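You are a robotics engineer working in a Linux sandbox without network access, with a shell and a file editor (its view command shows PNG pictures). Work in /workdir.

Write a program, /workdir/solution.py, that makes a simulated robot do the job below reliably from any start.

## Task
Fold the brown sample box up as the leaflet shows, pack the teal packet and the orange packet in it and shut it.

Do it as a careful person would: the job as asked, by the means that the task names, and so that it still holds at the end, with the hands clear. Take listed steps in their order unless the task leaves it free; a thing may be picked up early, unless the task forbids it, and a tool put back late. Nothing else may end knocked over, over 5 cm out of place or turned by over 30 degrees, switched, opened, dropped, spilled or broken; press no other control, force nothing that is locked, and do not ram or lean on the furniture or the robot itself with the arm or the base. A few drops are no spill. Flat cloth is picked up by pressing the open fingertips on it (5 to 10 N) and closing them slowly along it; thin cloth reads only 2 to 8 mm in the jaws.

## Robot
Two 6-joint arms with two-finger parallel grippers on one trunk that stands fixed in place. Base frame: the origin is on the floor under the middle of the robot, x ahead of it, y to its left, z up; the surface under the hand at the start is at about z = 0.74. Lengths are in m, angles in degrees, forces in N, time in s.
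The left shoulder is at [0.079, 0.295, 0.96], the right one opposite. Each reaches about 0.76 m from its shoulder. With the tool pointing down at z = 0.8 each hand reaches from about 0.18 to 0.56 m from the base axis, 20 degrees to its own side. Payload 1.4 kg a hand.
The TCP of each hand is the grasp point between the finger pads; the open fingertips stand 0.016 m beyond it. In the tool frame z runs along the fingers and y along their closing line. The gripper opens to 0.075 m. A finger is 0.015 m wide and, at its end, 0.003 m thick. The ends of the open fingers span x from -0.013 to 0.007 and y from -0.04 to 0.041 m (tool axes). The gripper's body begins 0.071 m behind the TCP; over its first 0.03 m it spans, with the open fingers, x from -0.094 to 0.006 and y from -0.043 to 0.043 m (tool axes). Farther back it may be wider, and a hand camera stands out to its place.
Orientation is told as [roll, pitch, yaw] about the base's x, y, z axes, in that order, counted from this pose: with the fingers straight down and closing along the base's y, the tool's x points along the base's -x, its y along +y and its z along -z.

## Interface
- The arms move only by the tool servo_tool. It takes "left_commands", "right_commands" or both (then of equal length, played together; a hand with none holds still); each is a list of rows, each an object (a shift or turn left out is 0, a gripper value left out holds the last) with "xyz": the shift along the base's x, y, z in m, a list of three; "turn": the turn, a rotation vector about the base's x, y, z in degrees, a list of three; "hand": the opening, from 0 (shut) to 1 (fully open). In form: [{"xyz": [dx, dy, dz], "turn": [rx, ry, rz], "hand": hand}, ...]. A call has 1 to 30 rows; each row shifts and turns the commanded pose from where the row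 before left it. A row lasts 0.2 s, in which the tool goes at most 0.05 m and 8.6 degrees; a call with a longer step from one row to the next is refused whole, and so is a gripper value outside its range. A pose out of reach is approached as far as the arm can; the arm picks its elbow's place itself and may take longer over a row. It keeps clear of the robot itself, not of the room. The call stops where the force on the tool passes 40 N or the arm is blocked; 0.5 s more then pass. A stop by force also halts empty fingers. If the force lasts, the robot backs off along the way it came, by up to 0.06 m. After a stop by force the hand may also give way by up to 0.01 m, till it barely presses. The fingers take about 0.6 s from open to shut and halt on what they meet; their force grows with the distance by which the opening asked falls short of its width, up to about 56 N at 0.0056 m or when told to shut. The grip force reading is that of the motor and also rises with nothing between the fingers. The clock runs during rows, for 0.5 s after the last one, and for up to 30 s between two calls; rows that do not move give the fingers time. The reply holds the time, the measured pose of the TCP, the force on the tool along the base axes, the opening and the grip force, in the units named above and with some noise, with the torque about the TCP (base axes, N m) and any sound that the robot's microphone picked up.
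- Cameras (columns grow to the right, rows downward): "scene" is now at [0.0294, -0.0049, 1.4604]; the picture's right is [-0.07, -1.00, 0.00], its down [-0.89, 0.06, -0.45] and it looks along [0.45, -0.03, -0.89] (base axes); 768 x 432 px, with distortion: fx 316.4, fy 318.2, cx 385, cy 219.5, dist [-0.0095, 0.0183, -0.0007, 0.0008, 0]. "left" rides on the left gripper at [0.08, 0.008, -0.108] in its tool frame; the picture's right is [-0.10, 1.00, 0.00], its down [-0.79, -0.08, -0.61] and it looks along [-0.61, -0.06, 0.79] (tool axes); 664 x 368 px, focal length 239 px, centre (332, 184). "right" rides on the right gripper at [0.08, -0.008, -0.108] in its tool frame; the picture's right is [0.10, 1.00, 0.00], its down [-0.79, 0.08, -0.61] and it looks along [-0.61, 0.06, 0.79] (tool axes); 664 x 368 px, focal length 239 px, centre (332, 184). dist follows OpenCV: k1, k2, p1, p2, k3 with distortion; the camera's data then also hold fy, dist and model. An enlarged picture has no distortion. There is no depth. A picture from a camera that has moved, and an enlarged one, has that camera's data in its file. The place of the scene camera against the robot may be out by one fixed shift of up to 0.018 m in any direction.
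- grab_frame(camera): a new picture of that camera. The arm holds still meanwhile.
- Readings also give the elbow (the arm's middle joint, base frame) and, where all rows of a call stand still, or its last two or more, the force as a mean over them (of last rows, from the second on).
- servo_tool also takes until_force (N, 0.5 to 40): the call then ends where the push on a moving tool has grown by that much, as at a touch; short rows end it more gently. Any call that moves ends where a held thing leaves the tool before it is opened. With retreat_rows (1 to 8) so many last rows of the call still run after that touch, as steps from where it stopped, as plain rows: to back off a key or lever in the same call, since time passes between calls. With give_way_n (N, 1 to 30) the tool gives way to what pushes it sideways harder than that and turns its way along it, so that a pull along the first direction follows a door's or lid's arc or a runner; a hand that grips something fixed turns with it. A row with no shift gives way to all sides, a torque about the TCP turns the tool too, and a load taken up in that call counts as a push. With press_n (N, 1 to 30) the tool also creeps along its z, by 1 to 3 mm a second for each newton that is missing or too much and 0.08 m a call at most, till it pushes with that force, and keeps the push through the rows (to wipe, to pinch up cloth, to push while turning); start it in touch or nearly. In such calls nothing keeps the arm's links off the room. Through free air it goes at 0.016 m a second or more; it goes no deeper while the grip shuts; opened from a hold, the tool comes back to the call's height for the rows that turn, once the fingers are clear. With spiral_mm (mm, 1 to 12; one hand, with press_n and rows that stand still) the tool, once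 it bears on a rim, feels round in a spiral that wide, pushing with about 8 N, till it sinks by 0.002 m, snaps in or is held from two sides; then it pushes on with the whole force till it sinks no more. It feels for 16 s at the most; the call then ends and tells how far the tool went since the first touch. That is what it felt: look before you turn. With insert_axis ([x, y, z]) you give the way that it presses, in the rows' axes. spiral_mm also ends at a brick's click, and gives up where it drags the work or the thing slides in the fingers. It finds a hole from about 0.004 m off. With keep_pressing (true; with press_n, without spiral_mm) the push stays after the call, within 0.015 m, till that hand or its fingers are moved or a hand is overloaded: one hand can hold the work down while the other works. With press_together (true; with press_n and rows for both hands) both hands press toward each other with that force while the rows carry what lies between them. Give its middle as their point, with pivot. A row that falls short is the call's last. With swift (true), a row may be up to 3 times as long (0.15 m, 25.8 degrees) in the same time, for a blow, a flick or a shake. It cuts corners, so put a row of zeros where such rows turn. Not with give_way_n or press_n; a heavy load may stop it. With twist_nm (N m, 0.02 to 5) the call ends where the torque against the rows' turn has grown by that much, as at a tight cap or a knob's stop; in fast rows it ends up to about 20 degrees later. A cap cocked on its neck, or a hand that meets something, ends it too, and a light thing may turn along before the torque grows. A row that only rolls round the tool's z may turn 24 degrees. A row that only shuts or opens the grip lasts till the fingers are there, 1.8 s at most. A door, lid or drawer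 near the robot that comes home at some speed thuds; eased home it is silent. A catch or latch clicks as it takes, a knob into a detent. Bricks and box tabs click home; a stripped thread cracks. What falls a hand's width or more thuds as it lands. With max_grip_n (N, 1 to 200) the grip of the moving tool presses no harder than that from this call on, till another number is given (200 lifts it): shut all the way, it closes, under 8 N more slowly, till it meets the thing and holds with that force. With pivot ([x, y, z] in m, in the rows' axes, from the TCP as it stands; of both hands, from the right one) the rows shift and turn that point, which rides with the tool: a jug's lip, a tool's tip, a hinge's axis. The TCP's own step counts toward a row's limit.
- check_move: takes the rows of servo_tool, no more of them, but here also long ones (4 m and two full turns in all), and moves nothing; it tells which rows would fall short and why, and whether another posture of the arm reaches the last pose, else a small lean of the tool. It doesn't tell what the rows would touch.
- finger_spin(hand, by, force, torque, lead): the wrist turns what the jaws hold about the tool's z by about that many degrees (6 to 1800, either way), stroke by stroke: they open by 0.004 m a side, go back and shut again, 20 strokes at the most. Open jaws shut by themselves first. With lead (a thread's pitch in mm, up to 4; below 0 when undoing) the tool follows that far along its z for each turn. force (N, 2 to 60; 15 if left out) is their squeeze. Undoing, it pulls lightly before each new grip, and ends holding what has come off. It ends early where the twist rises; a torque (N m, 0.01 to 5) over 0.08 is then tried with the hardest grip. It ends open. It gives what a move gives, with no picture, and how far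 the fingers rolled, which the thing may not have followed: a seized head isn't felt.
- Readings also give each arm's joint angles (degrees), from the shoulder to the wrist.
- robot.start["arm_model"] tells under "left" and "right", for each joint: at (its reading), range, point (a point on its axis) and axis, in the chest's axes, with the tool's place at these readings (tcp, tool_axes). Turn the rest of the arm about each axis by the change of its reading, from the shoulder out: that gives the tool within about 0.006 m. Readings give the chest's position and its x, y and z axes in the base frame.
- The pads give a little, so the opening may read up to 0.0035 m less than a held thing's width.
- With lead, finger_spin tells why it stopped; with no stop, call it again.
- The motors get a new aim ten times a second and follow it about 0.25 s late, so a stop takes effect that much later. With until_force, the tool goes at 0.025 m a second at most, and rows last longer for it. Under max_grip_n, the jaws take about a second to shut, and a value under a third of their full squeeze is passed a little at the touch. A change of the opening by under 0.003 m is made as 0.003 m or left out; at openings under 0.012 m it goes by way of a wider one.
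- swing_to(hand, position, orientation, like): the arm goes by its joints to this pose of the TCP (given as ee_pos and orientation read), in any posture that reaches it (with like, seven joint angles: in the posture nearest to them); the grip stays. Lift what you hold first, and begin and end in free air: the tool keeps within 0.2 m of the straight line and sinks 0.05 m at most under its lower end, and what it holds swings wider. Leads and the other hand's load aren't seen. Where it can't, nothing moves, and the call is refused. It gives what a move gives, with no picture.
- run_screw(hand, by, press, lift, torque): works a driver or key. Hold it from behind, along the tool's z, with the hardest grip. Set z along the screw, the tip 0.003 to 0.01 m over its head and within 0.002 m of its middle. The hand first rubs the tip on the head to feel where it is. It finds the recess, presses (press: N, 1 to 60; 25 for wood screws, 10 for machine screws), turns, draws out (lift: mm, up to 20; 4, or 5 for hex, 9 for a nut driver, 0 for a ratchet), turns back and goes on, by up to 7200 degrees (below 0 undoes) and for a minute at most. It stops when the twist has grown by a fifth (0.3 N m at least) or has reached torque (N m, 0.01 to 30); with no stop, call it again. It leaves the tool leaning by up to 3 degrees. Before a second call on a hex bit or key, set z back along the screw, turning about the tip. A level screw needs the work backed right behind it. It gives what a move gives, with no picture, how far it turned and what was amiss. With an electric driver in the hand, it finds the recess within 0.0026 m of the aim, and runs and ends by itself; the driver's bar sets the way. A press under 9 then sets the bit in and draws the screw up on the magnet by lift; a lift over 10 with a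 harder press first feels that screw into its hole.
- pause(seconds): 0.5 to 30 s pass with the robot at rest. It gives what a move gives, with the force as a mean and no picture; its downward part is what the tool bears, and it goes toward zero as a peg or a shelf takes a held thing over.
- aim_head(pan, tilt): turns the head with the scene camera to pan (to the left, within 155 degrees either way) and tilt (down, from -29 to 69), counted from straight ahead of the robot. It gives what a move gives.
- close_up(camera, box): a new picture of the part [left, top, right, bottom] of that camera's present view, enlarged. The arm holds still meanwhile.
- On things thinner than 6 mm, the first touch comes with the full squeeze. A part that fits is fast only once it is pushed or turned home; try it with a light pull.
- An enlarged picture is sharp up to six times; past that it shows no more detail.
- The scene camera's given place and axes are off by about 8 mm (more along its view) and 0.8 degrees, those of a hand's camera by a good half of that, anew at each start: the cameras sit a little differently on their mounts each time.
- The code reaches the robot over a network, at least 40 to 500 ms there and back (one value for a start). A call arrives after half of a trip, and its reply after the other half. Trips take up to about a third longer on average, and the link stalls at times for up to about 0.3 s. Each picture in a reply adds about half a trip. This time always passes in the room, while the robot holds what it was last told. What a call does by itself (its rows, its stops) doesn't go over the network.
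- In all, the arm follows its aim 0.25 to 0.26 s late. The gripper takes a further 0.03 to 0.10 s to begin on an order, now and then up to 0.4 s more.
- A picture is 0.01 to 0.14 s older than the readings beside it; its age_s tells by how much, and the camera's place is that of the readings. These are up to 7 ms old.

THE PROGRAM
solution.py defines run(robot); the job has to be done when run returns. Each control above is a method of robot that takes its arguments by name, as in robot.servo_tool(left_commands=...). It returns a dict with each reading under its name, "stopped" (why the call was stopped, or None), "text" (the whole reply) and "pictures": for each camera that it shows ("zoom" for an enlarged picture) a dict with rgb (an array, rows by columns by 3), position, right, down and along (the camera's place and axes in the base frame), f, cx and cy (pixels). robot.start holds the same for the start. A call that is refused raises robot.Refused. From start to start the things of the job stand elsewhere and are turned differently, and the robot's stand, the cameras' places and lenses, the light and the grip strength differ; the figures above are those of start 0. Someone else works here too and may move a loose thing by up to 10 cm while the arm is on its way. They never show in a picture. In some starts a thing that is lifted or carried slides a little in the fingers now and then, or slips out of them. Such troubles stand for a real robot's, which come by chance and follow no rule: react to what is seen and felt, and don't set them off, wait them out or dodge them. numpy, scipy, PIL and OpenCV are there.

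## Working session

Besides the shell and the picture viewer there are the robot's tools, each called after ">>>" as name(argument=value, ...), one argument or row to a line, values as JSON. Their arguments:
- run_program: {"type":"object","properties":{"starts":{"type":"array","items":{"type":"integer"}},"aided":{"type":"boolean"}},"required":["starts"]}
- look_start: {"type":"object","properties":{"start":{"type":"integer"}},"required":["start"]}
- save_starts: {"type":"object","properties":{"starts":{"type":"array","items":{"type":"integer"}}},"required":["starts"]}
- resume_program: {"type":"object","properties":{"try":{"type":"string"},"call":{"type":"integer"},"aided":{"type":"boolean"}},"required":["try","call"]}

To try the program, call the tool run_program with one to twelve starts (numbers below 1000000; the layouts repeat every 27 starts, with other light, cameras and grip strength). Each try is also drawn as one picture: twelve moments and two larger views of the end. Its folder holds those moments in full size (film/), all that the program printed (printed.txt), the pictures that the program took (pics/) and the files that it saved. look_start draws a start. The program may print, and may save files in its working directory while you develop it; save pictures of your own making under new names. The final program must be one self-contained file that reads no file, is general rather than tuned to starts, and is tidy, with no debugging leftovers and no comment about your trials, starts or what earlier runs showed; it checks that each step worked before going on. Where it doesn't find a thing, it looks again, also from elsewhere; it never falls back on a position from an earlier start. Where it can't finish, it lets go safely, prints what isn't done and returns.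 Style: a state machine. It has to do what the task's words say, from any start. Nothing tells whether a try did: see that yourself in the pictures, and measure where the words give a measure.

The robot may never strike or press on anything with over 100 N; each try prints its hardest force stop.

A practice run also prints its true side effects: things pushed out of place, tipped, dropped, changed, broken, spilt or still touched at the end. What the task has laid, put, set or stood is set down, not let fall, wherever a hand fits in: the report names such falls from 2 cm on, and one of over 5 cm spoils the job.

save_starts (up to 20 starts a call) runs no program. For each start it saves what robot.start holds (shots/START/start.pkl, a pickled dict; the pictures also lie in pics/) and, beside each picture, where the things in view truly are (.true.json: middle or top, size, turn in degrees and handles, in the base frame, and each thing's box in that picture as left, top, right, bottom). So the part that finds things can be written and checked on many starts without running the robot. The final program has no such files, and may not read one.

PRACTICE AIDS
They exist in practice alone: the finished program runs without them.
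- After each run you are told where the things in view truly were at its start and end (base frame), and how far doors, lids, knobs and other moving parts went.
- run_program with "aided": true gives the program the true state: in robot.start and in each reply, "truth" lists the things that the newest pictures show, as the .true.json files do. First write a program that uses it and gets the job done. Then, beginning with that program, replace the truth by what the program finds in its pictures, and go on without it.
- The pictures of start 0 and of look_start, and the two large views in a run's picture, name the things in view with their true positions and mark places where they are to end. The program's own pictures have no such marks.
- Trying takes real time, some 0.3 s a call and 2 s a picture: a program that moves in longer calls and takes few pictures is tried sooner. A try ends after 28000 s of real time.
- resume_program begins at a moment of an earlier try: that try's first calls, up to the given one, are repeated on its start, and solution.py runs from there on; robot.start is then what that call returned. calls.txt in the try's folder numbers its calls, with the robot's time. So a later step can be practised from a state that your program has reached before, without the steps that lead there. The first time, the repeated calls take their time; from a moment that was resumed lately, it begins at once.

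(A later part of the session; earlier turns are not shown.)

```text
END 974 real=2673 survey calibrate first_sidex3 second_side square_sidex2 turn_earx4 raise_front lock_front raise_backx2 raise_wingx2 square_wing lay_flat bend_flap bend_lid packx2 shut press_home finish | ('(431,-76) yaw -162.4 b=90 l=88 fl=90 w+=105 w-=104', 'gape', np.float64(1.5))

start 45: the program ran to its end; ended at 2032 s after 989 calls; force stops 0; side effects: none; picture: runs/089_start45/film.png
truly, at the start (base frame, m): brown sample box middle [0.468, -0.132, 0.741], turned -109.0 degrees; teal packet middle [0.429, 0.073, 0.749], turned 155.0 degrees; brown sample box inside top [0.469, -0.132, 0.743], turned -109.0 degrees; orange packet middle [0.534, 0.067, 0.749], turned -131.0 degrees; blue shorts middle [0.594, 0.48, 0.773], its own corners (two of the hem, then the upper outer ends) [[0.548, 0.491, 0.741], [0.557, 0.362, 0.741], [0.662, 0.362, 0.746], [0.687, 0.51, 0.742]], the middle of its top edge [0.614, 0.405, 0.741], 18% lying open; brown sample box right front ear middle [0.354, -0.193, 0.741], turned to -0.0 degrees (shut 90.0, open 0.0); brown sample box right side middle [0.437, -0.222, 0.741], turned to -0.0 degrees (shut 90.0, open 0.0); spool of white cord middle [0.55, 0.21, 0.763], turned 180.0 degrees; brown sample box right back ear middle [0.517, -0.25, 0.741], turned to 0.0 degrees (shut 90.0, open 0.0)
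truly, at the end (base frame, m): brown sample box middle [0.378, -0.16, 0.741], turned -161.0 degrees; brown sample box inside top [0.379, -0.161, 0.743], turned -161.0 degrees; brown sample box right back ear middle [0.355, -0.23, 0.766], turned to 89.4 degrees (shut 90.0, open 0.0); brown sample box right lid wing middle [0.319, -0.185, 0.773], turned to 99.1 degrees (shut 90.0, open 0.0); brown sample box back wall middle [0.399, -0.219, 0.766], turned to 87.4 degrees (shut 90.0, open 0.0); brown sample box right side middle [0.31, -0.183, 0.766], turned to 89.5 degrees (shut 90.0, open 0.0); brown sample box lid middle [0.381, -0.166, 0.79], turned to 91.9 degrees (shut 90.0, open 0.0); blue shorts middle [0.594, 0.48, 0.773], its own corners (two of the hem, then the upper outer ends) [[0.548, 0.491, 0.741], [0.557, 0.362, 0.741], [0.662, 0.362, 0.746], [0.687, 0.51, 0.742]], the middle of its top edge [0.614, 0.405, 0.741], 18% lying open; brown sample box right front ear middle [0.319, -0.118, 0.766], turned to 89.6 degrees (shut 90.0, open 0.0); brown sample box wall top middle [0.359, -0.104, 0.79], turned to 80.1 degrees (shut 90.0, open 0.0); brown sample box left lid wing middle [0.439, -0.143, 0.773], turned to 103.1 degrees (shut 90.0, open 0.0); brown sample box lid flap middle [0.362, -0.112, 0.771], turned to 87.6 degrees (shut 90.0, open 0.0)
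truly, parts that move: brown sample box right front ear turns from 90 (shut) to 0 (open) degrees: -0 at the start, -12.8 to 149.6 on the way, 89.6 at the end; brown sample box right side turns from 90 (shut) to 0 (open) degrees: -0 at the start, -0 to 142.5 on the way, 89.5 at the end; brown sample box right back ear turns from 90 (shut) to 0 (open) degrees: 0 at the start, -13 to 153 on the way, 89.4 at the end; brown sample box wall top turns from 90 (shut) to 0 (open) degrees: -0 at the start, -0 to 97.7 on the way, 80.1 at the end; brown sample box front wall turns from 90 (shut) to 0 (open) degrees: -0 at the start, -0 to 91.1 on the way, 89.5 at the end; brown sample box inner wall turns from 90 (shut) to 0 (open) degrees: -0 at the start, -0 to 108.7 on the way, 99 at the end; brown sample box left front ear turns from 90 (shut) to 0 (open) degrees: -0 at the start, -14.9 to 154.8 on the way, 89.6 at the end; brown sample box left side turns from 90 (shut) to 0 (open) degrees: -0 at the start, -0 to 143.6 on the way, 89.2 at the end
TRUE [89.5, 80.1, 99.0, 87.4, 91.9, 87.6] [[32.0, -6.0, 11.0], [-27.0, -8.0, 11.0]]
END 989 real=2718 survey calibrate first_sidex2 second_side square_sidex2 turn_earx4 raise_front lock_front raise_back raise_wingx2 square_wing lay_flat square_wing lay_flat bend_flap bend_lid packx2 shut press_home finish | ('(383,-176) yaw -163.1 b=90 l=88 fl=90 w+=101 w-=103', 'gape', np.float64(2.2))

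start 46: the program ran to its end; ended at 3190 s after 1467 calls; force stops 0; side effects: sample box front is still touched; sample box inner is still touched; picture: runs/089_start46/film.png
truly, at the start (base frame, m): brown sample box middle [0.267, -0.008, 0.741], turned -96.0 degrees; teal packet middle [0.292, 0.201, 0.749], turned 68.0 degrees; brown sample box inside top [0.268, -0.008, 0.743], turned -96.0 degrees; orange packet middle [0.509, 0.177, 0.749], turned 118.0 degrees; spool of white cord middle [0.4, 0.26, 0.763], turned 180.0 degrees; brown sample box right side middle [0.257, -0.103, 0.741], turned to -0.0 degrees (shut 90.0, open 0.0); brown sample box front wall middle [0.181, 0.001, 0.741], turned to -0.0 degrees (shut 90.0, open 0.0); brown sample box back wall middle [0.352, -0.017, 0.741], turned to -0.0 degrees (shut 90.0, open 0.0); brown sample box right back ear middle [0.342, -0.112, 0.741], turned to 0.0 degrees (shut 90.0, open 0.0); brown sample box right front ear middle [0.17, -0.094, 0.741], turned to -0.0 degrees (shut 90.0, open 0.0); brown sample box left side middle [0.276, 0.087, 0.741], turned to -0.0 degrees (shut 90.0, open 0.0); brown sample box left back ear middle [0.361, 0.078, 0.741], turned to 0.0 degrees (shut 90.0, open 0.0); brown sample box left front ear middle [0.189, 0.096, 0.741], turned to -0.0 degrees (shut 90.0, open 0.0); brown sample box lid middle [0.432, -0.025, 0.741], turned to -0.0 degrees (shut 90.0, open 0.0); brown sample box right lid wing middle [0.426, -0.109, 0.741], turned to 0.0 degrees (shut 90.0, open 0.0); brown sample box left lid wing middle [0.443, 0.059, 0.741], turned to 0.0 degrees (shut 90.0, open 0.0)
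truly, at the end (base frame, m): brown sample box middle [0.486, 0.021, 0.742], turned -157.0 degrees; teal packet middle [0.452, 0.017, 0.752], turned -154.0 degrees; brown sample box inside top [0.486, 0.019, 0.743], turned -157.0 degrees; orange packet middle [0.515, 0.04, 0.752], turned 20.0 degrees; brown sample box right front ear middle [0.425, 0.058, 0.765], turned to 89.8 degrees (shut 90.0, open 0.0); brown sample box wall top middle [0.463, 0.074, 0.79], turned to 82.4 degrees (shut 90.0, open 0.0); brown sample box inner wall middle [0.464, 0.071, 0.767], turned to 98.2 degrees (shut 90.0, open 0.0); brown sample box front wall middle [0.462, 0.077, 0.766], turned to 90.4 degrees (shut 90.0, open 0.0); brown sample box right side middle [0.42, -0.007, 0.766], turned to 91.6 degrees (shut 90.0, open 0.0); brown sample box right lid wing middle [0.45, -0.058, 0.831], turned to 102.8 degrees (shut 90.0, open 0.0); brown sample box right back ear middle [0.468, -0.05, 0.765], turned to 89.0 degrees (shut 90.0, open 0.0); brown sample box left side middle [0.551, 0.048, 0.766], turned to 91.6 degrees (shut 90.0, open 0.0); brown sample box lid middle [0.515, -0.049, 0.833], turned to 54.8 degrees (shut 90.0, open 0.0); brown sample box lid flap middle [0.502, -0.017, 0.885], turned to 80.2 degrees (shut 90.0, open 0.0); brown sample box back wall middle [0.515, -0.05, 0.76], turned to 51.2 degrees (shut 90.0, open 0.0); brown sample box left back ear middle [0.549, -0.016, 0.765], turned to 89.3 degrees (shut 90.0, open 0.0)
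truly, parts that move: brown sample box right side turns from 90 (shut) to 0 (open) degrees: -0 at the start, -0 to 142.3 on the way, 91.6 at the end; brown sample box front wall turns from 90 (shut) to 0 (open) degrees: -0 at the start, -0 to 92.8 on the way, 90.4 at the end; brown sample box back wall turns from 90 (shut) to 0 (open) degrees: -0 at the start, -1.3 to 90.7 on the way, 51.2 at the end; brown sample box right back ear turns from 90 (shut) to 0 (open) degrees: 0 at the start, -12.6 to 153.9 on the way, 89 at the end; brown sample box right front ear turns from 90 (shut) to 0 (open) degrees: -0 at the start, -12.4 to 146.3 on the way, 89.8 at the end; brown sample box left side turns from 90 (shut) to 0 (open) degrees: -0 at the start, -0 to 141.6 on the way, 91.6 at the end; brown sample box left back ear turns from 90 (shut) to 0 (open) degrees: 0 at the start, -11 to 157.9 on the way, 89.3 at the end; brown sample box left front ear turns from 90 (shut) to 0 (open) degrees: -0 at the start, -10.7 to 127.1 on the way, 89.6 at the end
TROUBLE [475] lock_front: the tabs did not click home ['press_tabs']
TROUBLE [744] square_wing: a move led out of reach ['new', 'insist', 'new', 'drive', 'play', 'after_shortfall']
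TROUBLE [1119] shut: the lid has sprung open []
TROUBLE [1190] shut: the lid has sprung open []
TROUBLE [1257] shut: the lid has sprung open []
TROUBLE [1445] shut: the flap does not slide in ['tuck_in']
TROUBLE [1467] square_wing: the left fingers did not close on the side- ['arrange', 'carry', 'carry', 'grasp', 'take', 'take']
TRUE [90.4, 82.4, 98.2, 51.2, 54.8, 80.2] [[-18.0, -31.0, 10.0], [-15.0, 36.0, 10.0]]
END 1467 real=4211 survey calibrate first_sidex3 second_side square_sidex2 turn_earx4 raise_front lock_front recover lock_front raise_back raise_wingx2 square_wing recover lay_flat square_wing lay_flat bend_flap bend_lid packx2 draw_near pack shut recover shut recover shut recover shut press_home shut recover square_wing | ('(488,13) yaw -67.1 b=67 l=124 fl=25 w+=85 w-=75', 'gape', np.float64(-10.4))

start 48: the program ran to its end; ended at 2012 s after 966 calls; force stops 0; side effects: none; picture: runs/089_start48/film.png
truly, at the start (base frame, m): brown sample box middle [0.409, -0.045, 0.741], turned -108.0 degrees; teal packet middle [0.386, 0.17, 0.749], turned 86.0 degrees; brown sample box inside top [0.411, -0.045, 0.743], turned -108.0 degrees; orange packet middle [0.535, 0.22, 0.749], turned -158.0 degrees; brown sample box right side middle [0.38, -0.136, 0.741], turned to -0.0 degrees (shut 90.0, open 0.0); blue shorts middle [0.544, 0.58, 0.773], its own corners (two of the hem, then the upper outer ends) [[0.499, 0.591, 0.741], [0.507, 0.462, 0.741], [0.612, 0.462, 0.746], [0.637, 0.611, 0.742]], the middle of its top edge [0.564, 0.505, 0.741], 18% lying open; spool of white cord middle [0.5, 0.31, 0.763], turned 180.0 degrees; brown sample box right front ear middle [0.297, -0.109, 0.741], turned to -0.0 degrees (shut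 90.0, open 0.0); brown sample box right back ear middle [0.461, -0.162, 0.741], turned to 0.0 degrees (shut 90.0, open 0.0); brown sample box right lid wing middle [0.544, -0.177, 0.741], turned to 0.0 degrees (shut 90.0, open 0.0)
truly, at the end (base frame, m): brown sample box middle [0.383, -0.061, 0.741], turned -149.0 degrees; blue shorts middle [0.544, 0.58, 0.773], its own corners (two of the hem, then the upper outer ends) [[0.499, 0.591, 0.741], [0.507, 0.462, 0.741], [0.612, 0.462, 0.746], [0.637, 0.611, 0.742]], the middle of its top edge [0.564, 0.505, 0.741], 18% lying open; spool of white cord middle [0.5, 0.31, 0.763], turned 180.0 degrees; brown sample box right back ear middle [0.376, -0.134, 0.765], turned to 89.5 degrees (shut 90.0, open 0.0)
truly, parts that move: brown sample box right side turns from 90 (shut) to 0 (open) degrees: -0 at the start, -0 to 143.2 on the way, 90.9 at the end; brown sample box right front ear turns from 90 (shut) to 0 (open) degrees: -0 at the start, -14.1 to 150.4 on the way, 89.6 at the end; brown sample box right back ear turns from 90 (shut) to 0 (open) degrees: 0 at the start, -14.4 to 152.1 on the way, 89.5 at the end; brown sample box right lid wing turns from 90 (shut) to 0 (open) degrees: 0 at the start, 0 to 172 on the way, 102.2 at the end; brown sample box left side turns from 90 (shut) to 0 (open) degrees: -0 at the start, -0 to 142.1 on the way, 89.4 at the end; brown sample box left front ear turns from 90 (shut) to 0 (open) degrees: -0 at the start, -11.8 to 155.7 on the way, 89.6 at the end; brown sample box front wall turns from 90 (shut) to 0 (open) degrees: -0 at the start, -0 to 91 on the way, 89.5 at the end; brown sample box left back ear turns from 90 (shut) to 0 (open) degrees: 0 at the start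, -12.1 to 148.9 on the way, 89.4 at the end
TRUE [89.5, 81.4, 97.7, 87.4, 92.1, 87.4] [[36.0, 6.0, 11.0], [-22.0, 11.0, 11.0]]
END 966 real=2579 survey calibrate first_sidex2 second_side square_sidex2 turn_earx4 raise_front lock_front raise_back raise_wingx2 square_wing lay_flat bend_flap bend_lid pack draw_near packx2 shut press_home finish | ('(386,-60) yaw -148.3 b=91 l=88 fl=90 w+=104 w-=104', 'gape', np.float64(1.2))

start 51: the program ran to its end; ended at 1932 s after 1014 calls; force stops 0; side effects: sample box is still touched; sample box front is still touched; sample box inner is still touched; sample box roll is still touched; picture: runs/089_start51/film.png
truly, at the start (base frame, m): brown sample box middle [0.365, 0.042, 0.741], turned -79.0 degrees; teal packet middle [0.256, 0.217, 0.749], turned -74.0 degrees; brown sample box inside top [0.366, 0.042, 0.743], turned -79.0 degrees; orange packet middle [0.462, 0.268, 0.749], turned 176.0 degrees; brown sample box wall top middle [0.253, 0.021, 0.741], turned to -0.0 degrees (shut 90.0, open 0.0); brown sample box front wall middle [0.28, 0.026, 0.741], turned to -0.0 degrees (shut 90.0, open 0.0); brown sample box inner wall middle [0.227, 0.016, 0.741], turned to 0.0 degrees (shut 90.0, open 0.0); brown sample box right front ear middle [0.297, -0.068, 0.741], turned to -0.0 degrees (shut 90.0, open 0.0); spool of white cord middle [0.4, 0.36, 0.763], turned 180.0 degrees; brown sample box left front ear middle [0.261, 0.119, 0.741], turned to -0.0 degrees (shut 90.0, open 0.0); brown sample box right side middle [0.383, -0.052, 0.741], turned to -0.0 degrees (shut 90.0, open 0.0); brown sample box left side middle [0.347, 0.136, 0.741], turned to -0.0 degrees (shut 90.0, open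 0.0); brown sample box back wall middle [0.449, 0.058, 0.741], turned to -0.0 degrees (shut 90.0, open 0.0); brown sample box left back ear middle [0.43, 0.152, 0.741], turned to 0.0 degrees (shut 90.0, open 0.0); brown sample box right back ear middle [0.466, -0.036, 0.741], turned to 0.0 degrees (shut 90.0, open 0.0); brown sample box left lid wing middle [0.515, 0.157, 0.741], turned to 0.0 degrees (shut 90.0, open 0.0)
truly, at the end (base frame, m): brown sample box middle [0.458, -0.026, 0.742], turned 151.0 degrees; teal packet middle [0.256, 0.217, 0.749], turned -74.0 degrees; brown sample box inside top [0.458, -0.028, 0.743], turned 151.0 degrees; orange packet middle [0.462, 0.268, 0.749], turned 176.0 degrees; brown sample box right front ear middle [0.449, 0.045, 0.766], turned to 89.8 degrees (shut 90.0, open 0.0); brown sample box left front ear middle [0.524, 0.004, 0.766], turned to 89.8 degrees (shut 90.0, open 0.0); brown sample box front wall middle [0.488, 0.027, 0.766], turned to 90.3 degrees (shut 90.0, open 0.0); brown sample box inner wall middle [0.485, 0.022, 0.768], turned to 106.3 degrees (shut 90.0, open 0.0); brown sample box wall top middle [0.486, 0.024, 0.791], turned to 73.9 degrees (shut 90.0, open 0.0); brown sample box left side middle [0.522, -0.061, 0.766], turned to 88.6 degrees (shut 90.0, open 0.0); brown sample box right side middle [0.395, 0.008, 0.766], turned to 88.6 degrees (shut 90.0, open 0.0); brown sample box right back ear middle [0.391, -0.056, 0.766], turned to 89.5 degrees (shut 90.0, open 0.0); brown sample box left back ear middle [0.47, -0.1, 0.766], turned to 89.0 degrees (shut 90.0, open 0.0); brown sample box back wall middle [0.417, -0.101, 0.742], turned to 0.0 degrees (shut 90.0, open 0.0); brown sample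 box lid middle [0.378, -0.172, 0.741], turned to -0.0 degrees (shut 90.0, open 0.0); brown sample box right lid wing middle [0.303, -0.133, 0.742], turned to 1.1 degrees (shut 90.0, open 0.0)
truly, parts that move: brown sample box wall top turns from 90 (shut) to 0 (open) degrees: -0 at the start, -4.9 to 74 on the way, 73.9 at the end; brown sample box front wall turns from 90 (shut) to 0 (open) degrees: -0 at the start, -0 to 91.9 on the way, 90.3 at the end; brown sample box inner wall turns from 90 (shut) to 0 (open) degrees: 0 at the start, 0 to 121.4 on the way, 106.3 at the end; brown sample box right front ear turns from 90 (shut) to 0 (open) degrees: -0 at the start, -11.3 to 155.5 on the way, 89.8 at the end; brown sample box left front ear turns from 90 (shut) to 0 (open) degrees: -0 at the start, -9 to 151.2 on the way, 89.8 at the end; brown sample box right side turns from 90 (shut) to 0 (open) degrees: -0 at the start, -0 to 141.8 on the way, 88.6 at the end; brown sample box left side turns from 90 (shut) to 0 (open) degrees: -0 at the start, -0 to 140.7 on the way, 88.6 at the end; brown sample box back wall turns from 90 (shut) to 0 (open) degrees: -0 at the start, -1 to 6.6 on the way, 0 at the end
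TROUBLE [484] lock_front: a move was cut short (stopped in row 10 (right hand): the arm was blocked; the commanded pose is now the measured one) ['press_tabs', 'new', 'bear_down', 'new', 'drive', 'play', 'after_stop']
TROUBLE [569] lock_front: a move was cut short (stopped in row 17 (right hand): the arm was blocked; the commanded pose is now the measured one) ['press_tabs', 'new', 'bear_down', 'new', 'drive', 'play', 'after_stop']
TROUBLE [661] lock_front: the inner wall did not fold down ['pinch_walls']
TROUBLE [728] lock_front: a move was cut short (stopped in row 15 (right hand): the arm was blocked; the commanded pose is now the measured one) ['press_tabs', 'new', 'bear_down', 'new', 'drive', 'play', 'after_stop']
TROUBLE [790] lock_front: the inner wall did not fold down ['pinch_walls']
TROUBLE [901] lock_front: the inner wall did not fold down ['pinch_walls']
TROUBLE [1014] lock_front: a move was cut short (stopped in row 10 (right hand): the arm was blocked; the commanded pose is now the measured one) ['press_tabs', 'new', 'bear_down', 'new', 'drive', 'play', 'after_stop']
TRUE [90.3, 73.9, 106.3, 0.0, -0.0, 0.4] [[293.0, -96.0, 7.0], [140.0, -242.0, 7.0]]
END 1014 real=2573 survey calibrate first_sidex4 second_side square_sidex2 turn_earx4 raise_front lock_front recover lock_front recover lock_front recover lock_front recover lock_front recover raise_front lock_front recover lock_front | ('(463,-12) yaw 150.3 be+=90 be-=90', 'gape', np.float64(180.0))

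start 52: the program ran to its end; ended at 1910 s after 916 calls; force stops 0; side effects: none; picture: runs/089_start52/film.png
truly, at the start (base frame, m): brown sample box middle [0.315, 0.0, 0.741], turned -102.0 degrees; teal packet middle [0.275, 0.318, 0.749], turned -82.0 degrees; brown sample box inside top [0.316, 0.0, 0.743], turned -102.0 degrees; orange packet middle [0.517, 0.184, 0.749], turned 17.0 degrees; brown sample box front wall middle [0.231, 0.018, 0.741], turned to -0.0 degrees (shut 90.0, open 0.0); brown sample box wall top middle [0.204, 0.024, 0.741], turned to -0.0 degrees (shut 90.0, open 0.0); brown sample box right side middle [0.295, -0.093, 0.741], turned to -0.0 degrees (shut 90.0, open 0.0); brown sample box right front ear middle [0.209, -0.075, 0.741], turned to -0.0 degrees (shut 90.0, open 0.0); brown sample box inner wall middle [0.177, 0.03, 0.741], turned to -0.0 degrees (shut 90.0, open 0.0); brown sample box left side middle [0.334, 0.094, 0.741], turned to -0.0 degrees (shut 90.0, open 0.0); brown sample box left front ear middle [0.249, 0.112, 0.741], turned to -0.0 degrees (shut 90.0, open 0.0); brown sample box back wall middle [0.398, -0.017, 0.741], turned to -0.0 degrees (shut 90.0, open 0.0); brown sample box right back ear middle [0.378, -0.111, 0.741], turned to 0.0 degrees (shut 90.0, open 0.0); spool of white cord middle [0.4, 0.36, 0.763], turned 180.0 degrees; brown sample box left back ear middle [0.418, 0.076, 0.741], turned to 0.0 degrees (shut 90.0, open 0.0); brown sample box lid middle [0.477, -0.034, 0.741], turned to -0.0 degrees (shut 90.0, open 0.0)
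truly, at the end (base frame, m): brown sample box middle [0.376, -0.041, 0.741], turned -147.0 degrees; spool of white cord middle [0.4, 0.36, 0.763], turned 180.0 degrees; blue shorts middle [0.444, 0.631, 0.773], its own corners (two of the hem, then the upper outer ends) [[0.399, 0.641, 0.741], [0.407, 0.512, 0.741], [0.512, 0.512, 0.746], [0.537, 0.661, 0.742]], the middle of its top edge [0.464, 0.555, 0.741], 18% lying open
truly, parts that move: brown sample box front wall turns from 90 (shut) to 0 (open) degrees: -0 at the start, -0 to 90.9 on the way, 89.5 at the end; brown sample box wall top turns from 90 (shut) to 0 (open) degrees: -0 at the start, -0 to 97.5 on the way, 80.2 at the end; brown sample box right side turns from 90 (shut) to 0 (open) degrees: -0 at the start, -0 to 141.7 on the way, 90.7 at the end; brown sample box right front ear turns from 90 (shut) to 0 (open) degrees: -0 at the start, -11.1 to 151 on the way, 89.6 at the end; brown sample box inner wall turns from 90 (shut) to 0 (open) degrees: -0 at the start, -0 to 102.7 on the way, 98.8 at the end; brown sample box left side turns from 90 (shut) to 0 (open) degrees: -0 at the start, -0 to 141.9 on the way, 89.3 at the end; brown sample box left front ear turns from 90 (shut) to 0 (open) degrees: -0 at the start, -11.5 to 156.6 on the way, 89.6 at the end; brown sample box back wall turns from 90 (shut) to 0 (open) degrees: -0 at the start, -0.7 to 90.5 on the way, 87.4 at the end
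TROUBLE [548] square_wing: the carton does not look as it should ['look']
TRUE [89.5, 80.2, 98.8, 87.4, 91.9, 87.6] [[37.0, 15.0, 11.0], [-24.0, 15.0, 11.0]]
END 916 real=2485 survey calibrate first_sidex2 second_side square_sidex2 turn_earx4 raise_front lock_front raise_back raise_wingx2 square_wing recover square_wing lay_flat bend_flap bend_lid pack draw_near packx2 shut press_home finish | ('(377,-33) yaw -145.8 b=90 l=89 fl=90 w+=102 w-=101', 'gape', np.float64(1.2))

start 55: the program ran to its end; ended at 2049 s after 925 calls; force stops 0; side effects: none; picture: runs/089_start55/film.png
truly, at the start (base frame, m): brown sample box middle [0.345, -0.057, 0.741], turned -70.0 degrees; teal packet middle [0.31, 0.196, 0.749], turned 116.0 degrees; brown sample box inside top [0.346, -0.057, 0.743], turned -70.0 degrees; orange packet middle [0.488, 0.175, 0.749], turned -108.0 degrees; spool of white cord middle [0.4, 0.26, 0.763], turned -180.0 degrees; brown sample box front wall middle [0.264, -0.087, 0.741], turned to -0.0 degrees (shut 90.0, open 0.0); brown sample box right side middle [0.377, -0.147, 0.741], turned to -0.0 degrees (shut 90.0, open 0.0); brown sample box wall top middle [0.238, -0.096, 0.741], turned to -0.0 degrees (shut 90.0, open 0.0); brown sample box right front ear middle [0.295, -0.177, 0.741], turned to -0.0 degrees (shut 90.0, open 0.0); brown sample box inner wall middle [0.213, -0.105, 0.741], turned to 0.0 degrees (shut 90.0, open 0.0); brown sample box back wall middle [0.425, -0.028, 0.741], turned to -0.0 degrees (shut 90.0, open 0.0); brown sample box left side middle [0.312, 0.032, 0.741], turned to -0.0 degrees (shut 90.0, open 0.0); brown sample box left front ear middle [0.23, 0.003, 0.741], turned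 to -0.0 degrees (shut 90.0, open 0.0); brown sample box right back ear middle [0.457, -0.118, 0.741], turned to 0.0 degrees (shut 90.0, open 0.0); brown sample box left back ear middle [0.392, 0.061, 0.741], turned to 0.0 degrees (shut 90.0, open 0.0); brown sample box lid middle [0.501, -0.001, 0.741], turned to -0.0 degrees (shut 90.0, open 0.0)
truly, at the end (base frame, m): brown sample box middle [0.377, -0.114, 0.741], turned -151.0 degrees; blue shorts middle [0.444, 0.531, 0.773], its own corners (two of the hem, then the upper outer ends) [[0.398, 0.541, 0.741], [0.407, 0.412, 0.741], [0.511, 0.413, 0.746], [0.537, 0.561, 0.742]], the middle of its top edge [0.464, 0.455, 0.741], 18% lying open; spool of white cord middle [0.4, 0.26, 0.763], turned -180.0 degrees; brown sample box right back ear middle [0.366, -0.186, 0.765], turned to 89.5 degrees (shut 90.0, open 0.0); brown sample box right lid wing middle [0.323, -0.148, 0.773], turned to 102.6 degrees (shut 90.0, open 0.0); brown sample box right side middle [0.314, -0.148, 0.766], turned to 90.7 degrees (shut 90.0, open 0.0); brown sample box back wall middle [0.407, -0.168, 0.766], turned to 87.4 degrees (shut 90.0, open 0.0); brown sample box lid middle [0.38, -0.12, 0.79], turned to 91.9 degrees (shut 90.0, open 0.0)
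truly, parts that move: brown sample box front wall turns from 90 (shut) to 0 (open) degrees: -0 at the start, -0 to 90.8 on the way, 89.5 at the end; brown sample box right side turns from 90 (shut) to 0 (open) degrees: -0 at the start, -0 to 143 on the way, 90.7 at the end; brown sample box wall top turns from 90 (shut) to 0 (open) degrees: -0 at the start, -0 to 97.2 on the way, 79.8 at the end; brown sample box right front ear turns from 90 (shut) to 0 (open) degrees: -0 at the start, -13.7 to 151.2 on the way, 89.6 at the end; brown sample box inner wall turns from 90 (shut) to 0 (open) degrees: 0 at the start, 0 to 100.8 on the way, 99.2 at the end; brown sample box back wall turns from 90 (shut) to 0 (open) degrees: -0 at the start, -0.7 to 90.5 on the way, 87.4 at the end; brown sample box left side turns from 90 (shut) to 0 (open) degrees: -0 at the start, -0 to 143.5 on the way, 89.1 at the end; brown sample box left front ear turns from 90 (shut) to 0 (open) degrees: -0 at the start, -14.7 to 148.2 on the way, 89.6 at the end
TRUE [89.5, 79.8, 99.2, 87.4, 91.9, 87.7] [[35.0, 6.0, 11.0], [-24.0, 3.0, 11.0]]
END 925 real=2532 survey calibrate first_sidex3 second_side square_sidex2 turn_earx4 raise_front lock_front raise_back raise_wingx2 square_wing lay_flat bend_flap bend_lid packx2 shut press_home finish | ('(382,-113) yaw -150.6 b=90 l=89 fl=90 w+=104 w-=103', 'gape', np.float64(1.3))

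start 56: the program ran to its end; ended at 1998 s after 1011 calls; force stops 0; side effects: none; picture: runs/089_start56/film.png
truly, at the start (base frame, m): brown sample box middle [0.452, -0.204, 0.741], turned -88.0 degrees; teal packet middle [0.411, 0.045, 0.749], turned -56.0 degrees; brown sample box inside top [0.453, -0.204, 0.743], turned -88.0 degrees; orange packet middle [0.56, -0.015, 0.749], turned 22.0 degrees; brown sample box inner wall middle [0.312, -0.21, 0.741], turned to -0.0 degrees (shut 90.0, open 0.0); brown sample box wall top middle [0.339, -0.209, 0.741], turned to -0.0 degrees (shut 90.0, open 0.0); brown sample box front wall middle [0.366, -0.207, 0.741], turned to -0.0 degrees (shut 90.0, open 0.0); brown sample box right front ear middle [0.368, -0.303, 0.741], turned to -0.0 degrees (shut 90.0, open 0.0); brown sample box left front ear middle [0.361, -0.112, 0.741], turned to -0.0 degrees (shut 90.0, open 0.0); brown sample box right side middle [0.455, -0.3, 0.741], turned to -0.0 degrees (shut 90.0, open 0.0); blue shorts middle [0.594, 0.43, 0.773], its own corners (two of the hem, then the upper outer ends) [[0.548, 0.441, 0.741], [0.557, 0.312, 0.741], [0.662, 0.312, 0.746], [0.687, 0.46, 0.742]], the middle of its top edge [0.614, 0.355, 0.741], 18% lying open; brown sample box left side middle [0.448, -0.108, 0.741], turned to -0.0 degrees (shut 90.0, open 0.0); brown sample box back wall middle [0.537, -0.201, 0.741], turned to -0.0 degrees (shut 90.0, open 0.0); brown sample box right back ear middle [0.541, -0.296, 0.741], turned to 0.0 degrees (shut 90.0, open 0.0); brown sample box left back ear middle [0.533, -0.105, 0.741], turned to 0.0 degrees (shut 90.0, open 0.0); brown sample box lid middle [0.618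, -0.198, 0.741], turned to -0.0 degrees (shut 90.0, open 0.0)
truly, at the end (base frame, m): brown sample box middle [0.392, -0.12, 0.741], turned -164.0 degrees; teal packet middle [0.364, -0.132, 0.752], turned -163.0 degrees; brown sample box right back ear middle [0.365, -0.189, 0.766], turned to 89.4 degrees (shut 90.0, open 0.0); blue shorts middle [0.594, 0.43, 0.773], its own corners (two of the hem, then the upper outer ends) [[0.548, 0.441, 0.741], [0.557, 0.312, 0.741], [0.662, 0.312, 0.746], [0.687, 0.46, 0.742]], the middle of its top edge [0.614, 0.355, 0.741], 18% lying open; brown sample box back wall middle [0.41, -0.18, 0.766], turned to 87.4 degrees (shut 90.0, open 0.0); brown sample box right lid wing middle [0.332, -0.142, 0.773], turned to 100.5 degrees (shut 90.0, open 0.0); brown sample box right side middle [0.323, -0.14, 0.766], turned to 89.3 degrees (shut 90.0, open 0.0); brown sample box lid middle [0.394, -0.127, 0.79], turned to 91.9 degrees (shut 90.0, open 0.0)
truly, parts that move: brown sample box inner wall turns from 90 (shut) to 0 (open) degrees: -0 at the start, -0 to 110.4 on the way, 97 at the end; brown sample box wall top turns from 90 (shut) to 0 (open) degrees: -0 at the start, -0 to 98.5 on the way, 82.1 at the end; brown sample box front wall turns from 90 (shut) to 0 (open) degrees: -0 at the start, -0 to 91.4 on the way, 89.5 at the end; brown sample box right front ear turns from 90 (shut) to 0 (open) degrees: -0 at the start, -14.5 to 152.5 on the way, 89.6 at the end; brown sample box left front ear turns from 90 (shut) to 0 (open) degrees: -0 at the start, -14.5 to 155.5 on the way, 89.6 at the end; brown sample box right side turns from 90 (shut) to 0 (open) degrees: -0 at the start, -0 to 143.4 on the way, 89.3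 at the end; brown sample box left side turns from 90 (shut) to 0 (open) degrees: -0 at the start, -0 to 143.4 on the way, 89.3 at the end; brown sample box back wall turns from 90 (shut) to 0 (open) degrees: -0 at the start, -0.7 to 90.6 on the way, 87.4 at the end
TRUE [89.5, 82.1, 97.0, 87.4, 91.9, 87.7] [[30.0, 11.0, 11.0], [-30.0, 18.0, 11.0]]
END 1011 real=2721 survey calibrate first_sidex3 second_side square_sidex2 turn_earx4 raise_front lock_front raise_back raise_wingx2 square_wing lay_flat square_wing lay_flat bend_flap bend_lid packx2 draw_near pack shut press_home finish | ('(389,-113) yaw -163.4 b=89 l=89 fl=90 w+=103 w-=102', 'gape', np.float64(2.0))

start 57: the program ran to its end; ended at 1850 s after 959 calls; force stops 0; side effects: none; picture: runs/089_start57/film.png
truly, at the start (base frame, m): brown sample box middle [0.485, -0.128, 0.741], turned -106.0 degrees; teal packet middle [0.51, 0.064, 0.749], turned 50.0 degrees; brown sample box inside top [0.487, -0.128, 0.743], turned -106.0 degrees; orange packet middle [0.336, 0.138, 0.749], turned 67.0 degrees; brown sample box right front ear middle [0.375, -0.196, 0.741], turned to -0.0 degrees (shut 90.0, open 0.0); brown sample box wall top middle [0.376, -0.097, 0.741], turned to -0.0 degrees (shut 90.0, open 0.0); brown sample box inner wall middle [0.35, -0.089, 0.741], turned to 0.0 degrees (shut 90.0, open 0.0); brown sample box right side middle [0.459, -0.22, 0.741], turned to -0.0 degrees (shut 90.0, open 0.0); brown sample box front wall middle [0.403, -0.104, 0.741], turned to -0.0 degrees (shut 90.0, open 0.0); brown sample box left front ear middle [0.427, -0.012, 0.741], turned to -0.0 degrees (shut 90.0, open 0.0); spool of white cord middle [0.5, 0.21, 0.763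], turned 180.0 degrees; brown sample box right back ear middle [0.541, -0.243, 0.741], turned to 0.0 degrees (shut 90.0, open 0.0); brown sample box back wall middle [0.568, -0.151, 0.741], turned to -0.0 degrees (shut 90.0, open 0.0); brown sample box left side middle [0.511, -0.036, 0.741], turned to -0.0 degrees (shut 90.0, open 0.0); brown sample box right lid wing middle [0.625, -0.255, 0.741], turned to 0.0 degrees (shut 90.0, open 0.0); brown sample box left back ear middle [0.593, -0.059, 0.741], turned to 0.0 degrees (shut 90.0, open 0.0)
truly, at the end (base frame, m): brown sample box middle [0.4, -0.165, 0.741], turned -176.0 degrees; brown sample box inside top [0.401, -0.167, 0.743], turned -176.0 degrees; brown sample box right back ear middle [0.36, -0.227, 0.766], turned to 89.4 degrees (shut 90.0, open 0.0); blue shorts middle [0.544, 0.48, 0.773], its own corners (two of the hem, then the upper outer ends) [[0.498, 0.491, 0.741], [0.507, 0.362, 0.741], [0.612, 0.362, 0.746], [0.637, 0.511, 0.742]], the middle of its top edge [0.564, 0.405, 0.741], 18% lying open; brown sample box back wall middle [0.405, -0.228, 0.766], turned to 87.4 degrees (shut 90.0, open 0.0); brown sample box right lid wing middle [0.336, -0.174, 0.773], turned to 98.4 degrees (shut 90.0, open 0.0); brown sample box right side middle [0.329, -0.17, 0.766], turned to 89.1 degrees (shut 90.0, open 0.0); brown sample box lid middle [0.401, -0.173, 0.79], turned to 91.8 degrees (shut 90.0, open 0.0); spool of white cord middle [0.5, 0.21, 0.763], turned 180.0 degrees; brown sample box left lid wing middle [0.464, -0.165, 0.773], turned to 102.5 degrees (shut 90.0, open 0.0); brown sample box right front ear middle [0.354, -0.11, 0.766], turned to 89.6 degrees (shut 90.0, open 0.0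); brown sample box left side middle [0.472, -0.161, 0.766], turned to 89.1 degrees (shut 90.0, open 0.0); brown sample box wall top middle [0.396, -0.107, 0.79], turned to 80.3 degrees (shut 90.0, open 0.0); brown sample box lid flap middle [0.397, -0.115, 0.772], turned to 87.7 degrees (shut 90.0, open 0.0)
truly, parts that move: brown sample box right front ear turns from 90 (shut) to 0 (open) degrees: -0 at the start, -11.7 to 149.2 on the way, 89.6 at the end; brown sample box wall top turns from 90 (shut) to 0 (open) degrees: -0 at the start, -0 to 98.3 on the way, 80.3 at the end; brown sample box inner wall turns from 90 (shut) to 0 (open) degrees: 0 at the start, 0 to 109.4 on the way, 98.7 at the end; brown sample box right side turns from 90 (shut) to 0 (open) degrees: -0 at the start, -0 to 142 on the way, 89.1 at the end; brown sample box front wall turns from 90 (shut) to 0 (open) degrees: -0 at the start, -0.2 to 90.9 on the way, 89.5 at the end; brown sample box left front ear turns from 90 (shut) to 0 (open) degrees: -0 at the start, -18.4 to 150.9 on the way, 89.6 at the end; brown sample box right back ear turns from 90 (shut) to 0 (open) degrees: 0 at the start, -11.9 to 152.9 on the way, 89.4 at the end; brown sample box back wall turns from 90 (shut) to 0 (open) degrees: -0 at the start, -0.9 to 90.5 on the way, 87.4 at the end
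TRUE [89.5, 80.3, 98.7, 87.4, 91.8, 87.7] [[20.0, 14.0, 11.0], [-40.0, 9.0, 11.0]]
END 959 real=2525 survey calibrate first_sidex3 second_side square_sidex2 turn_earx4 raise_front lock_front raise_back raise_wingx2 square_wing lay_flat bend_flap bend_lid packx2 shut press_home finish | ('(391,-164) yaw -175.5 b=90 l=88 fl=90 w+=103 w-=103', 'gape', np.float64(2.2))

start 58: the program ran to its end; ended at 2255 s after 1026 calls; force stops 0; side effects: none; picture: runs/089_start58/film.png
truly, at the start (base frame, m): brown sample box middle [0.395, -0.08, 0.741], turned 65.0 degrees; teal packet middle [0.339, 0.148, 0.749], turned -72.0 degrees; brown sample box inside top [0.393, -0.079, 0.743], turned 65.0 degrees; orange packet middle [0.447, 0.124, 0.749], turned -124.0 degrees; brown sample box left back ear middle [0.277, -0.13, 0.741], turned to 0.0 degrees (shut 90.0, open 0.0); brown sample box left side middle [0.354, -0.167, 0.741], turned to -0.0 degrees (shut 90.0, open 0.0); brown sample box back wall middle [0.317, -0.044, 0.741], turned to -0.0 degrees (shut 90.0, open 0.0); spool of white cord middle [0.45, 0.26, 0.763], turned 180.0 degrees; brown sample box left lid wing middle [0.206, -0.085, 0.741], turned to 0.0 degrees (shut 90.0, open 0.0); brown sample box lid middle [0.244, -0.01, 0.741], turned to -0.0 degrees (shut 90.0, open 0.0); brown sample box left front ear middle [0.433, -0.204, 0.741], turned to -0.0 degrees (shut 90.0, open 0.0); brown sample box right lid wing middle [0.277, 0.068, 0.741], turned to 0.0 degrees (shut 90.0, open 0.0); brown sample box right back ear middle [0.358, 0.043, 0.741], turned to 0.0 degrees (shut 90.0, open 0.0); brown sample box front wall middle [0.472, -0.116, 0.741], turned to -0.0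 degrees (shut 90.0, open 0.0); brown sample box right side middle [0.435, 0.007, 0.741], turned to -0.0 degrees (shut 90.0, open 0.0); brown sample box wall top middle [0.497, -0.128, 0.741], turned to -0.0 degrees (shut 90.0, open 0.0)
truly, at the end (base frame, m): brown sample box middle [0.392, -0.061, 0.741], turned -145.0 degrees; teal packet middle [0.367, -0.08, 0.752], turned -144.0 degrees; orange packet middle [0.419, -0.054, 0.752], turned -146.0 degrees; blue shorts middle [0.494, 0.53, 0.773], its own corners (two of the hem, then the upper outer ends) [[0.448, 0.541, 0.741], [0.457, 0.412, 0.741], [0.562, 0.412, 0.746], [0.587, 0.561, 0.742]], the middle of its top edge [0.514, 0.455, 0.741], 18% lying open; spool of white cord middle [0.45, 0.26, 0.763], turned 180.0 degrees; brown sample box right back ear middle [0.389, -0.134, 0.766], turned to 90.3 degrees (shut 90.0, open 0.0); brown sample box right lid wing middle [0.343, -0.101, 0.773], turned to 102.0 degrees (shut 90.0, open 0.0); brown sample box right side middle [0.333, -0.103, 0.766], turned to 89.6 degrees (shut 90.0, open 0.0)
truly, parts that move: brown sample box left back ear turns from 90 (shut) to 0 (open) degrees: 0 at the start, -17.1 to 157.7 on the way, 90.8 at the end; brown sample box left side turns from 90 (shut) to 0 (open) degrees: -0 at the start, -0 to 143.9 on the way, 89.7 at the end; brown sample box back wall turns from 90 (shut) to 0 (open) degrees: -0 at the start, -1.7 to 90.6 on the way, 87.5 at the end; brown sample box left lid wing turns from 90 (shut) to 0 (open) degrees: 0 at the start, 0 to 171.7 on the way, 96.9 at the end; brown sample box lid turns from 90 (shut) to 0 (open) degrees: -0 at the start, -0.3 to 92 on the way, 92 at the end; brown sample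 box left front ear turns from 90 (shut) to 0 (open) degrees: -0 at the start, -16.7 to 149.6 on the way, 89.6 at the end; brown sample box right lid wing turns from 90 (shut) to 0 (open) degrees: 0 at the start, 0 to 170.9 on the way, 102 at the end; brown sample box right back ear turns from 90 (shut) to 0 (open) degrees: 0 at the start, -14.1 to 155.2 on the way, 90.3 at the end
TRUE [89.5, 79.9, 99.1, 87.5, 92.0, 87.6] [[23.0, -8.0, 11.0], [-35.0, -1.0, 11.0]]
END 1026 real=2766 survey calibrate first_sidex3 turn_round square_side turn_round first_side square_side turn_earx5 raise_front lock_front raise_back raise_wingx2 square_wing lay_flat bend_flap bend_lid packx2 shut press_home finish | ('(390,-74) yaw -146.6 b=90 l=89 fl=90 w+=103 w-=103', 'gape', np.float64(0.7))
```

```bash
cd /workdir; awk '/=== .* lock_front/{p=1} p' runs/089_start51/log.txt | grep -n "" | sed -n 1,5p; grep -n "^===\|TROUBLE" runs/089_start51/log.txt | cut -c1-200; 
```

```text
1:=== 390 t=842 real=1069 lock_front (419,33) yaw 179.1 s+=85 fe+=92 be+=90 s-=84 fe-=89 be-=90 f=48
2: [390] carry to [0.42  0.039] 165
3: [390] pinch right side+ (23, 0, 0, -1)
4: [395] look m=0.53/209 moved 3,0 err 3.8 7.7 0.7 be-=83/90 r[-1,-3,,0]
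5: [407] look m=0.51/216 moved 5,0 err 4.3 10.8 0.6 be-=83/90 r[0,1,1]
1:=== 6 t=5 real=9 calibrate (365,42) yaw -79.0 
4:=== 49 t=97 real=116 first_side (365,42) yaw -79.0 
6:=== 59 t=118 real=142 first_side (380,-10) yaw -80.0 
8:=== 73 t=137 real=164 first_side (383,-21) yaw -79.8 
10:=== 83 t=154 real=180 first_side (384,-29) yaw -80.1 
14:=== 107 t=187 real=232 second_side (385,5) yaw -81.0 s+=50
22:=== 147 t=245 real=329 square_side (389,-9) yaw -82.1 s+=47 s-=48
27:=== 171 t=348 real=471 square_side (389,-8) yaw -82.4 s+=85 s-=48
36:=== 216 t=476 real=642 turn_ear (412,-8) yaw -91.3 s+=84 s-=84
45:=== 258 t=552 real=728 turn_ear (376,-4) yaw -92.9 s+=84 s-=84 be-=90
50:=== 280 t=614 real=799 turn_ear (369,-1) yaw -90.0 s+=85 be+=90 s-=84 be-=90
59:=== 325 t=703 real=893 turn_ear (413,0) yaw -60.2 s+=85 be+=90 s-=84 fe-=91 be-=90
64:=== 349 t=757 real=961 raise_front (414,-2) yaw -60.2 s+=85 fe+=93 be+=90 s-=84 fe-=90 be-=90
73:=== 390 t=842 real=1069 lock_front (419,33) yaw 179.1 s+=85 fe+=92 be+=90 s-=84 fe-=89 be-=90 f=48
120:TROUBLE [484] lock_front: a move was cut short (stopped in row 10 (right hand): the arm was blocked; the commanded pose is now the measured one) ['press_tabs', 'new', 'bear_down', 'new', 'drive', 
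124:=== 484 t=982 real=1299 recover (418,25) yaw 165.0 be+=90 be-=90
126:=== 498 t=1009 real=1330 lock_front (417,14) yaw 165.4 be+=90 be-=89
154:TROUBLE [569] lock_front: a move was cut short (stopped in row 17 (right hand): the arm was blocked; the commanded pose is now the measured one) ['press_tabs', 'new', 'bear_down', 'new', 'drive', 
158:=== 569 t=1139 real=1522 recover (460,25) yaw 179.0 be+=90 be-=89
160:=== 584 t=1171 real=1564 lock_front (462,27) yaw 178.9 s+=85 fe+=88 be+=90 s-=84 fe-=88 be-=89 f=53 t=41 i=69
205:TROUBLE [661] lock_front: the inner wall did not fold down ['pinch_walls']
209:=== 661 t=1292 real=1746 recover (465,22) yaw -152.7 tilt 2 be+=90 be-=89 b=2
211:=== 675 t=1322 real=1775 lock_front (466,21) yaw -152.6 s+=85 fe+=92 be+=90 s-=84 fe-=90 be-=89 f=47 t=33 i=70
236:TROUBLE [728] lock_front: a move was cut short (stopped in row 15 (right hand): the arm was blocked; the commanded pose is now the measured one) ['press_tabs', 'new', 'bear_down', 'new', 'drive', 
240:=== 728 t=1410 real=1898 recover (468,17) yaw -152.7 be+=90 be-=89
242:=== 742 t=1440 real=1939 lock_front (469,18) yaw -153.3 s+=85 fe+=88 be+=90 s-=84 fe-=88 be-=89 f=52 t=41 i=70
267:TROUBLE [790] lock_front: the inner wall did not fold down ['pinch_walls']
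271:=== 790 t=1541 real=2088 recover (487,5) yaw -136.1 s+=85 fe+=88 be+=90 s-=84 fe-=48 be-=89 f=2 t=61 i=36
273:=== 804 t=1571 real=2120 raise_front (504,-4) yaw -137.9 s+=85 fe+=88 be+=90 s-=77 fe-=71 be-=89 f=15 t=38 i=55
282:=== 845 t=1658 real=2224 lock_front (458,31) yaw 179.4 s+=85 fe+=89 be+=90 s-=79 fe-=87 be-=89 f=48 t=38 i=55
319:TROUBLE [901] lock_front: the inner wall did not fold down ['pinch_walls']
323:=== 901 t=1743 real=2333 recover (465,19) yaw 178.4 s+=85 fe+=90 be+=90 s-=78 fe-=90 be-=89 f=90 t=-5 i=15
325:=== 915 t=1773 real=2364 lock_front (465,-2) yaw 178.9 s+=85 fe+=90 be+=90 s-=78 fe-=76 be-=89 f=46 t=9 i=37
374:TROUBLE [1014] lock_front: a move was cut short (stopped in row 10 (right hand): the arm was blocked; the commanded pose is now the measured one) ['press_tabs', 'new', 'bear_down', 'new', 'drive',
378:=== 1014 t=1932 real=2573 recover (458,-26) yaw 151.3 be+=90 be-=89
```

```bash
cd /workdir && grep -n "^===\|TROUBLE" runs/089_start46/log.txt | cut -c1-220; cat /tmp/sh.sh
```

```text
1:=== 6 t=5 real=10 calibrate (267,-8) yaw -96.0 
4:=== 50 t=109 real=136 first_side (267,-8) yaw -96.0 
6:=== 61 t=133 real=170 first_side (349,-103) yaw -96.7 
8:=== 73 t=152 real=193 first_side (377,-132) yaw -98.0 
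12:=== 96 t=185 real=244 second_side (378,-99) yaw -98.2 s+=51
20:=== 136 t=241 real=345 square_side (384,-113) yaw -97.7 s+=44 s-=48
25:=== 160 t=345 real=493 square_side (380,-113) yaw -96.8 s+=85 s-=48
41:=== 209 t=482 real=668 turn_ear (375,-114) yaw -105.9 s+=85 s-=84
46:=== 234 t=548 real=745 turn_ear (373,-116) yaw -105.8 s+=85 be+=92 s-=84
55:=== 273 t=626 real=837 turn_ear (392,-108) yaw -131.3 s+=85 be+=92 s-=85 fe-=76
60:=== 295 t=683 real=906 turn_ear (392,-115) yaw -134.8 s+=86 fe+=88 be+=92 s-=83 fe-=75
69:=== 334 t=766 real=1000 raise_front (383,-107) yaw -165.6 s+=85 fe+=87 be+=92 s-=85 fe-=75 be-=95
78:=== 373 t=838 real=1084 lock_front (378,-145) yaw -165.5 s+=86 fe+=86 be+=92 s-=77 fe-=76 be-=94 f=49
135:TROUBLE [475] lock_front: the tabs did not click home ['press_tabs']
139:=== 475 t=1034 real=1408 recover (385,-150) yaw -135.7 be+=92 be-=94
141:=== 490 t=1069 real=1446 lock_front (385,-150) yaw -135.8 be+=92 be-=94
175:=== 562 t=1209 real=1641 raise_back (389,-160) yaw -135.5 be+=91 be-=94
184:=== 602 t=1291 real=1753 raise_wing (376,-64) yaw -148.9 b=37
188:=== 625 t=1331 real=1807 raise_wing (386,-65) yaw -150.7 b=36 w+=56
196:=== 669 t=1411 real=1898 square_wing (378,-75) yaw -45.4 b=35 w+=56 w-=54
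209:TROUBLE [744] square_wing: a move led out of reach ['new', 'insist', 'new', 'drive', 'play', 'after_shortfall']
213:=== 744 t=1583 real=2112 recover (389,-35) yaw -90.5 tilt 35 b=34 w+=103 w-=142
215:=== 758 t=1621 real=2175 lay_flat (372,-37) yaw -105.0 tilt 34 b=34 w+=103 w-=79
219:=== 776 t=1655 real=2212 square_wing (367,-32) yaw -104.6 b=35 w+=103 w-=79
230:=== 832 t=1754 real=2326 lay_flat (390,-27) yaw -90.5 tilt 35 b=34 w+=103 w-=104
234:=== 848 t=1782 real=2355 bend_flap (379,-23) yaw -89.9 b=35 w+=103 w-=104
242:=== 892 t=1858 real=2435 bend_lid (376,-32) yaw -45.5 b=35 fl=52 w+=103 w-=104
247:=== 918 t=1916 real=2500 pack (381,-34) yaw -45.4 b=37 l=36 fl=52 w+=99 w-=104
252:=== 962 t=2000 real=2577 pack (382,-35) yaw -45.0 b=37 l=36 fl=52 w+=99 w-=104
253:=== 965 t=2003 real=2579 draw_near (382,-35) yaw -45.0 b=37 l=36 fl=52 w+=99 w-=104
254:=== 972 t=2018 real=2589 pack (382,-35) yaw -45.5 b=37 l=36 fl=52 w+=99 w-=104
270:=== 1042 t=2146 real=2711 shut (420,-27) yaw 164.0 b=37 l=35 fl=52 w+=99 w-=103
327:TROUBLE [1119] shut: the lid has sprung open []
331:=== 1119 t=2314 real=2975 recover (455,60) yaw 167.9 b=72 l=58 fl=84 w+=99 w-=103
333:=== 1129 t=2348 real=3017 shut (455,59) yaw 167.9 b=52 l=52 fl=84 w+=99 w-=103
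376:TROUBLE [1190] shut: the lid has sprung open []
380:=== 1190 t=2501 real=3254 recover (473,72) yaw 172.6 b=78 l=59 fl=84 w+=99 w-=103
382:=== 1200 t=2532 real=3290 shut (473,72) yaw 173.0 b=52 l=55 fl=84 w+=99 w-=103
419:TROUBLE [1257] shut: the lid has sprung open []
423:=== 1257 t=2678 real=3522 recover (477,66) yaw 172.5 b=78 l=59 fl=84 w+=99 w-=103
425:=== 1267 t=2710 real=3556 shut (477,66) yaw 173.0 b=52 l=55 fl=84 w+=99 w-=103
469:=== 1348 t=2899 real=3812 press_home (469,44) yaw -161.9 b=87 l=85 fl=92 w+=99 w-=103
472:=== 1362 t=2926 real=3833 shut (469,44) yaw -161.9 b=85 l=73 fl=84 w+=99 w-=103
526:TROUBLE [1445] shut: the flap does not slide in ['tuck_in']
530:=== 1445 t=3107 real=4109 recover (486,46) yaw -155.3 b=84 l=69 fl=69 w+=103 w-=103
532:=== 1459 t=3148 real=4161 square_wing (485,27) yaw -156.5 b=52 l=55 fl=80 w+=103 w-=103
536:TROUBLE [1467] square_wing: the left fingers did not close on the side- ['arrange', 'carry', 'carry', 'grasp', 'take', 'take']
540:=== 1467 t=3190 real=4211 recover (486,21) yaw -157.0 b=51 l=55 fl=80 w+=103 w-=103
grep -v -E "hist|insist" runs/$1*/log.txt | cut -c1-150 | awk '/=== .* shut/{f=1} /^ \[/&&NR==1{f=1} f' | awk '!/ S /||/\[(9[0-9]|8[0-9]|7[0-9]), (5|6|7|8|9)[0-9],/' | head -${2:-45}
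```

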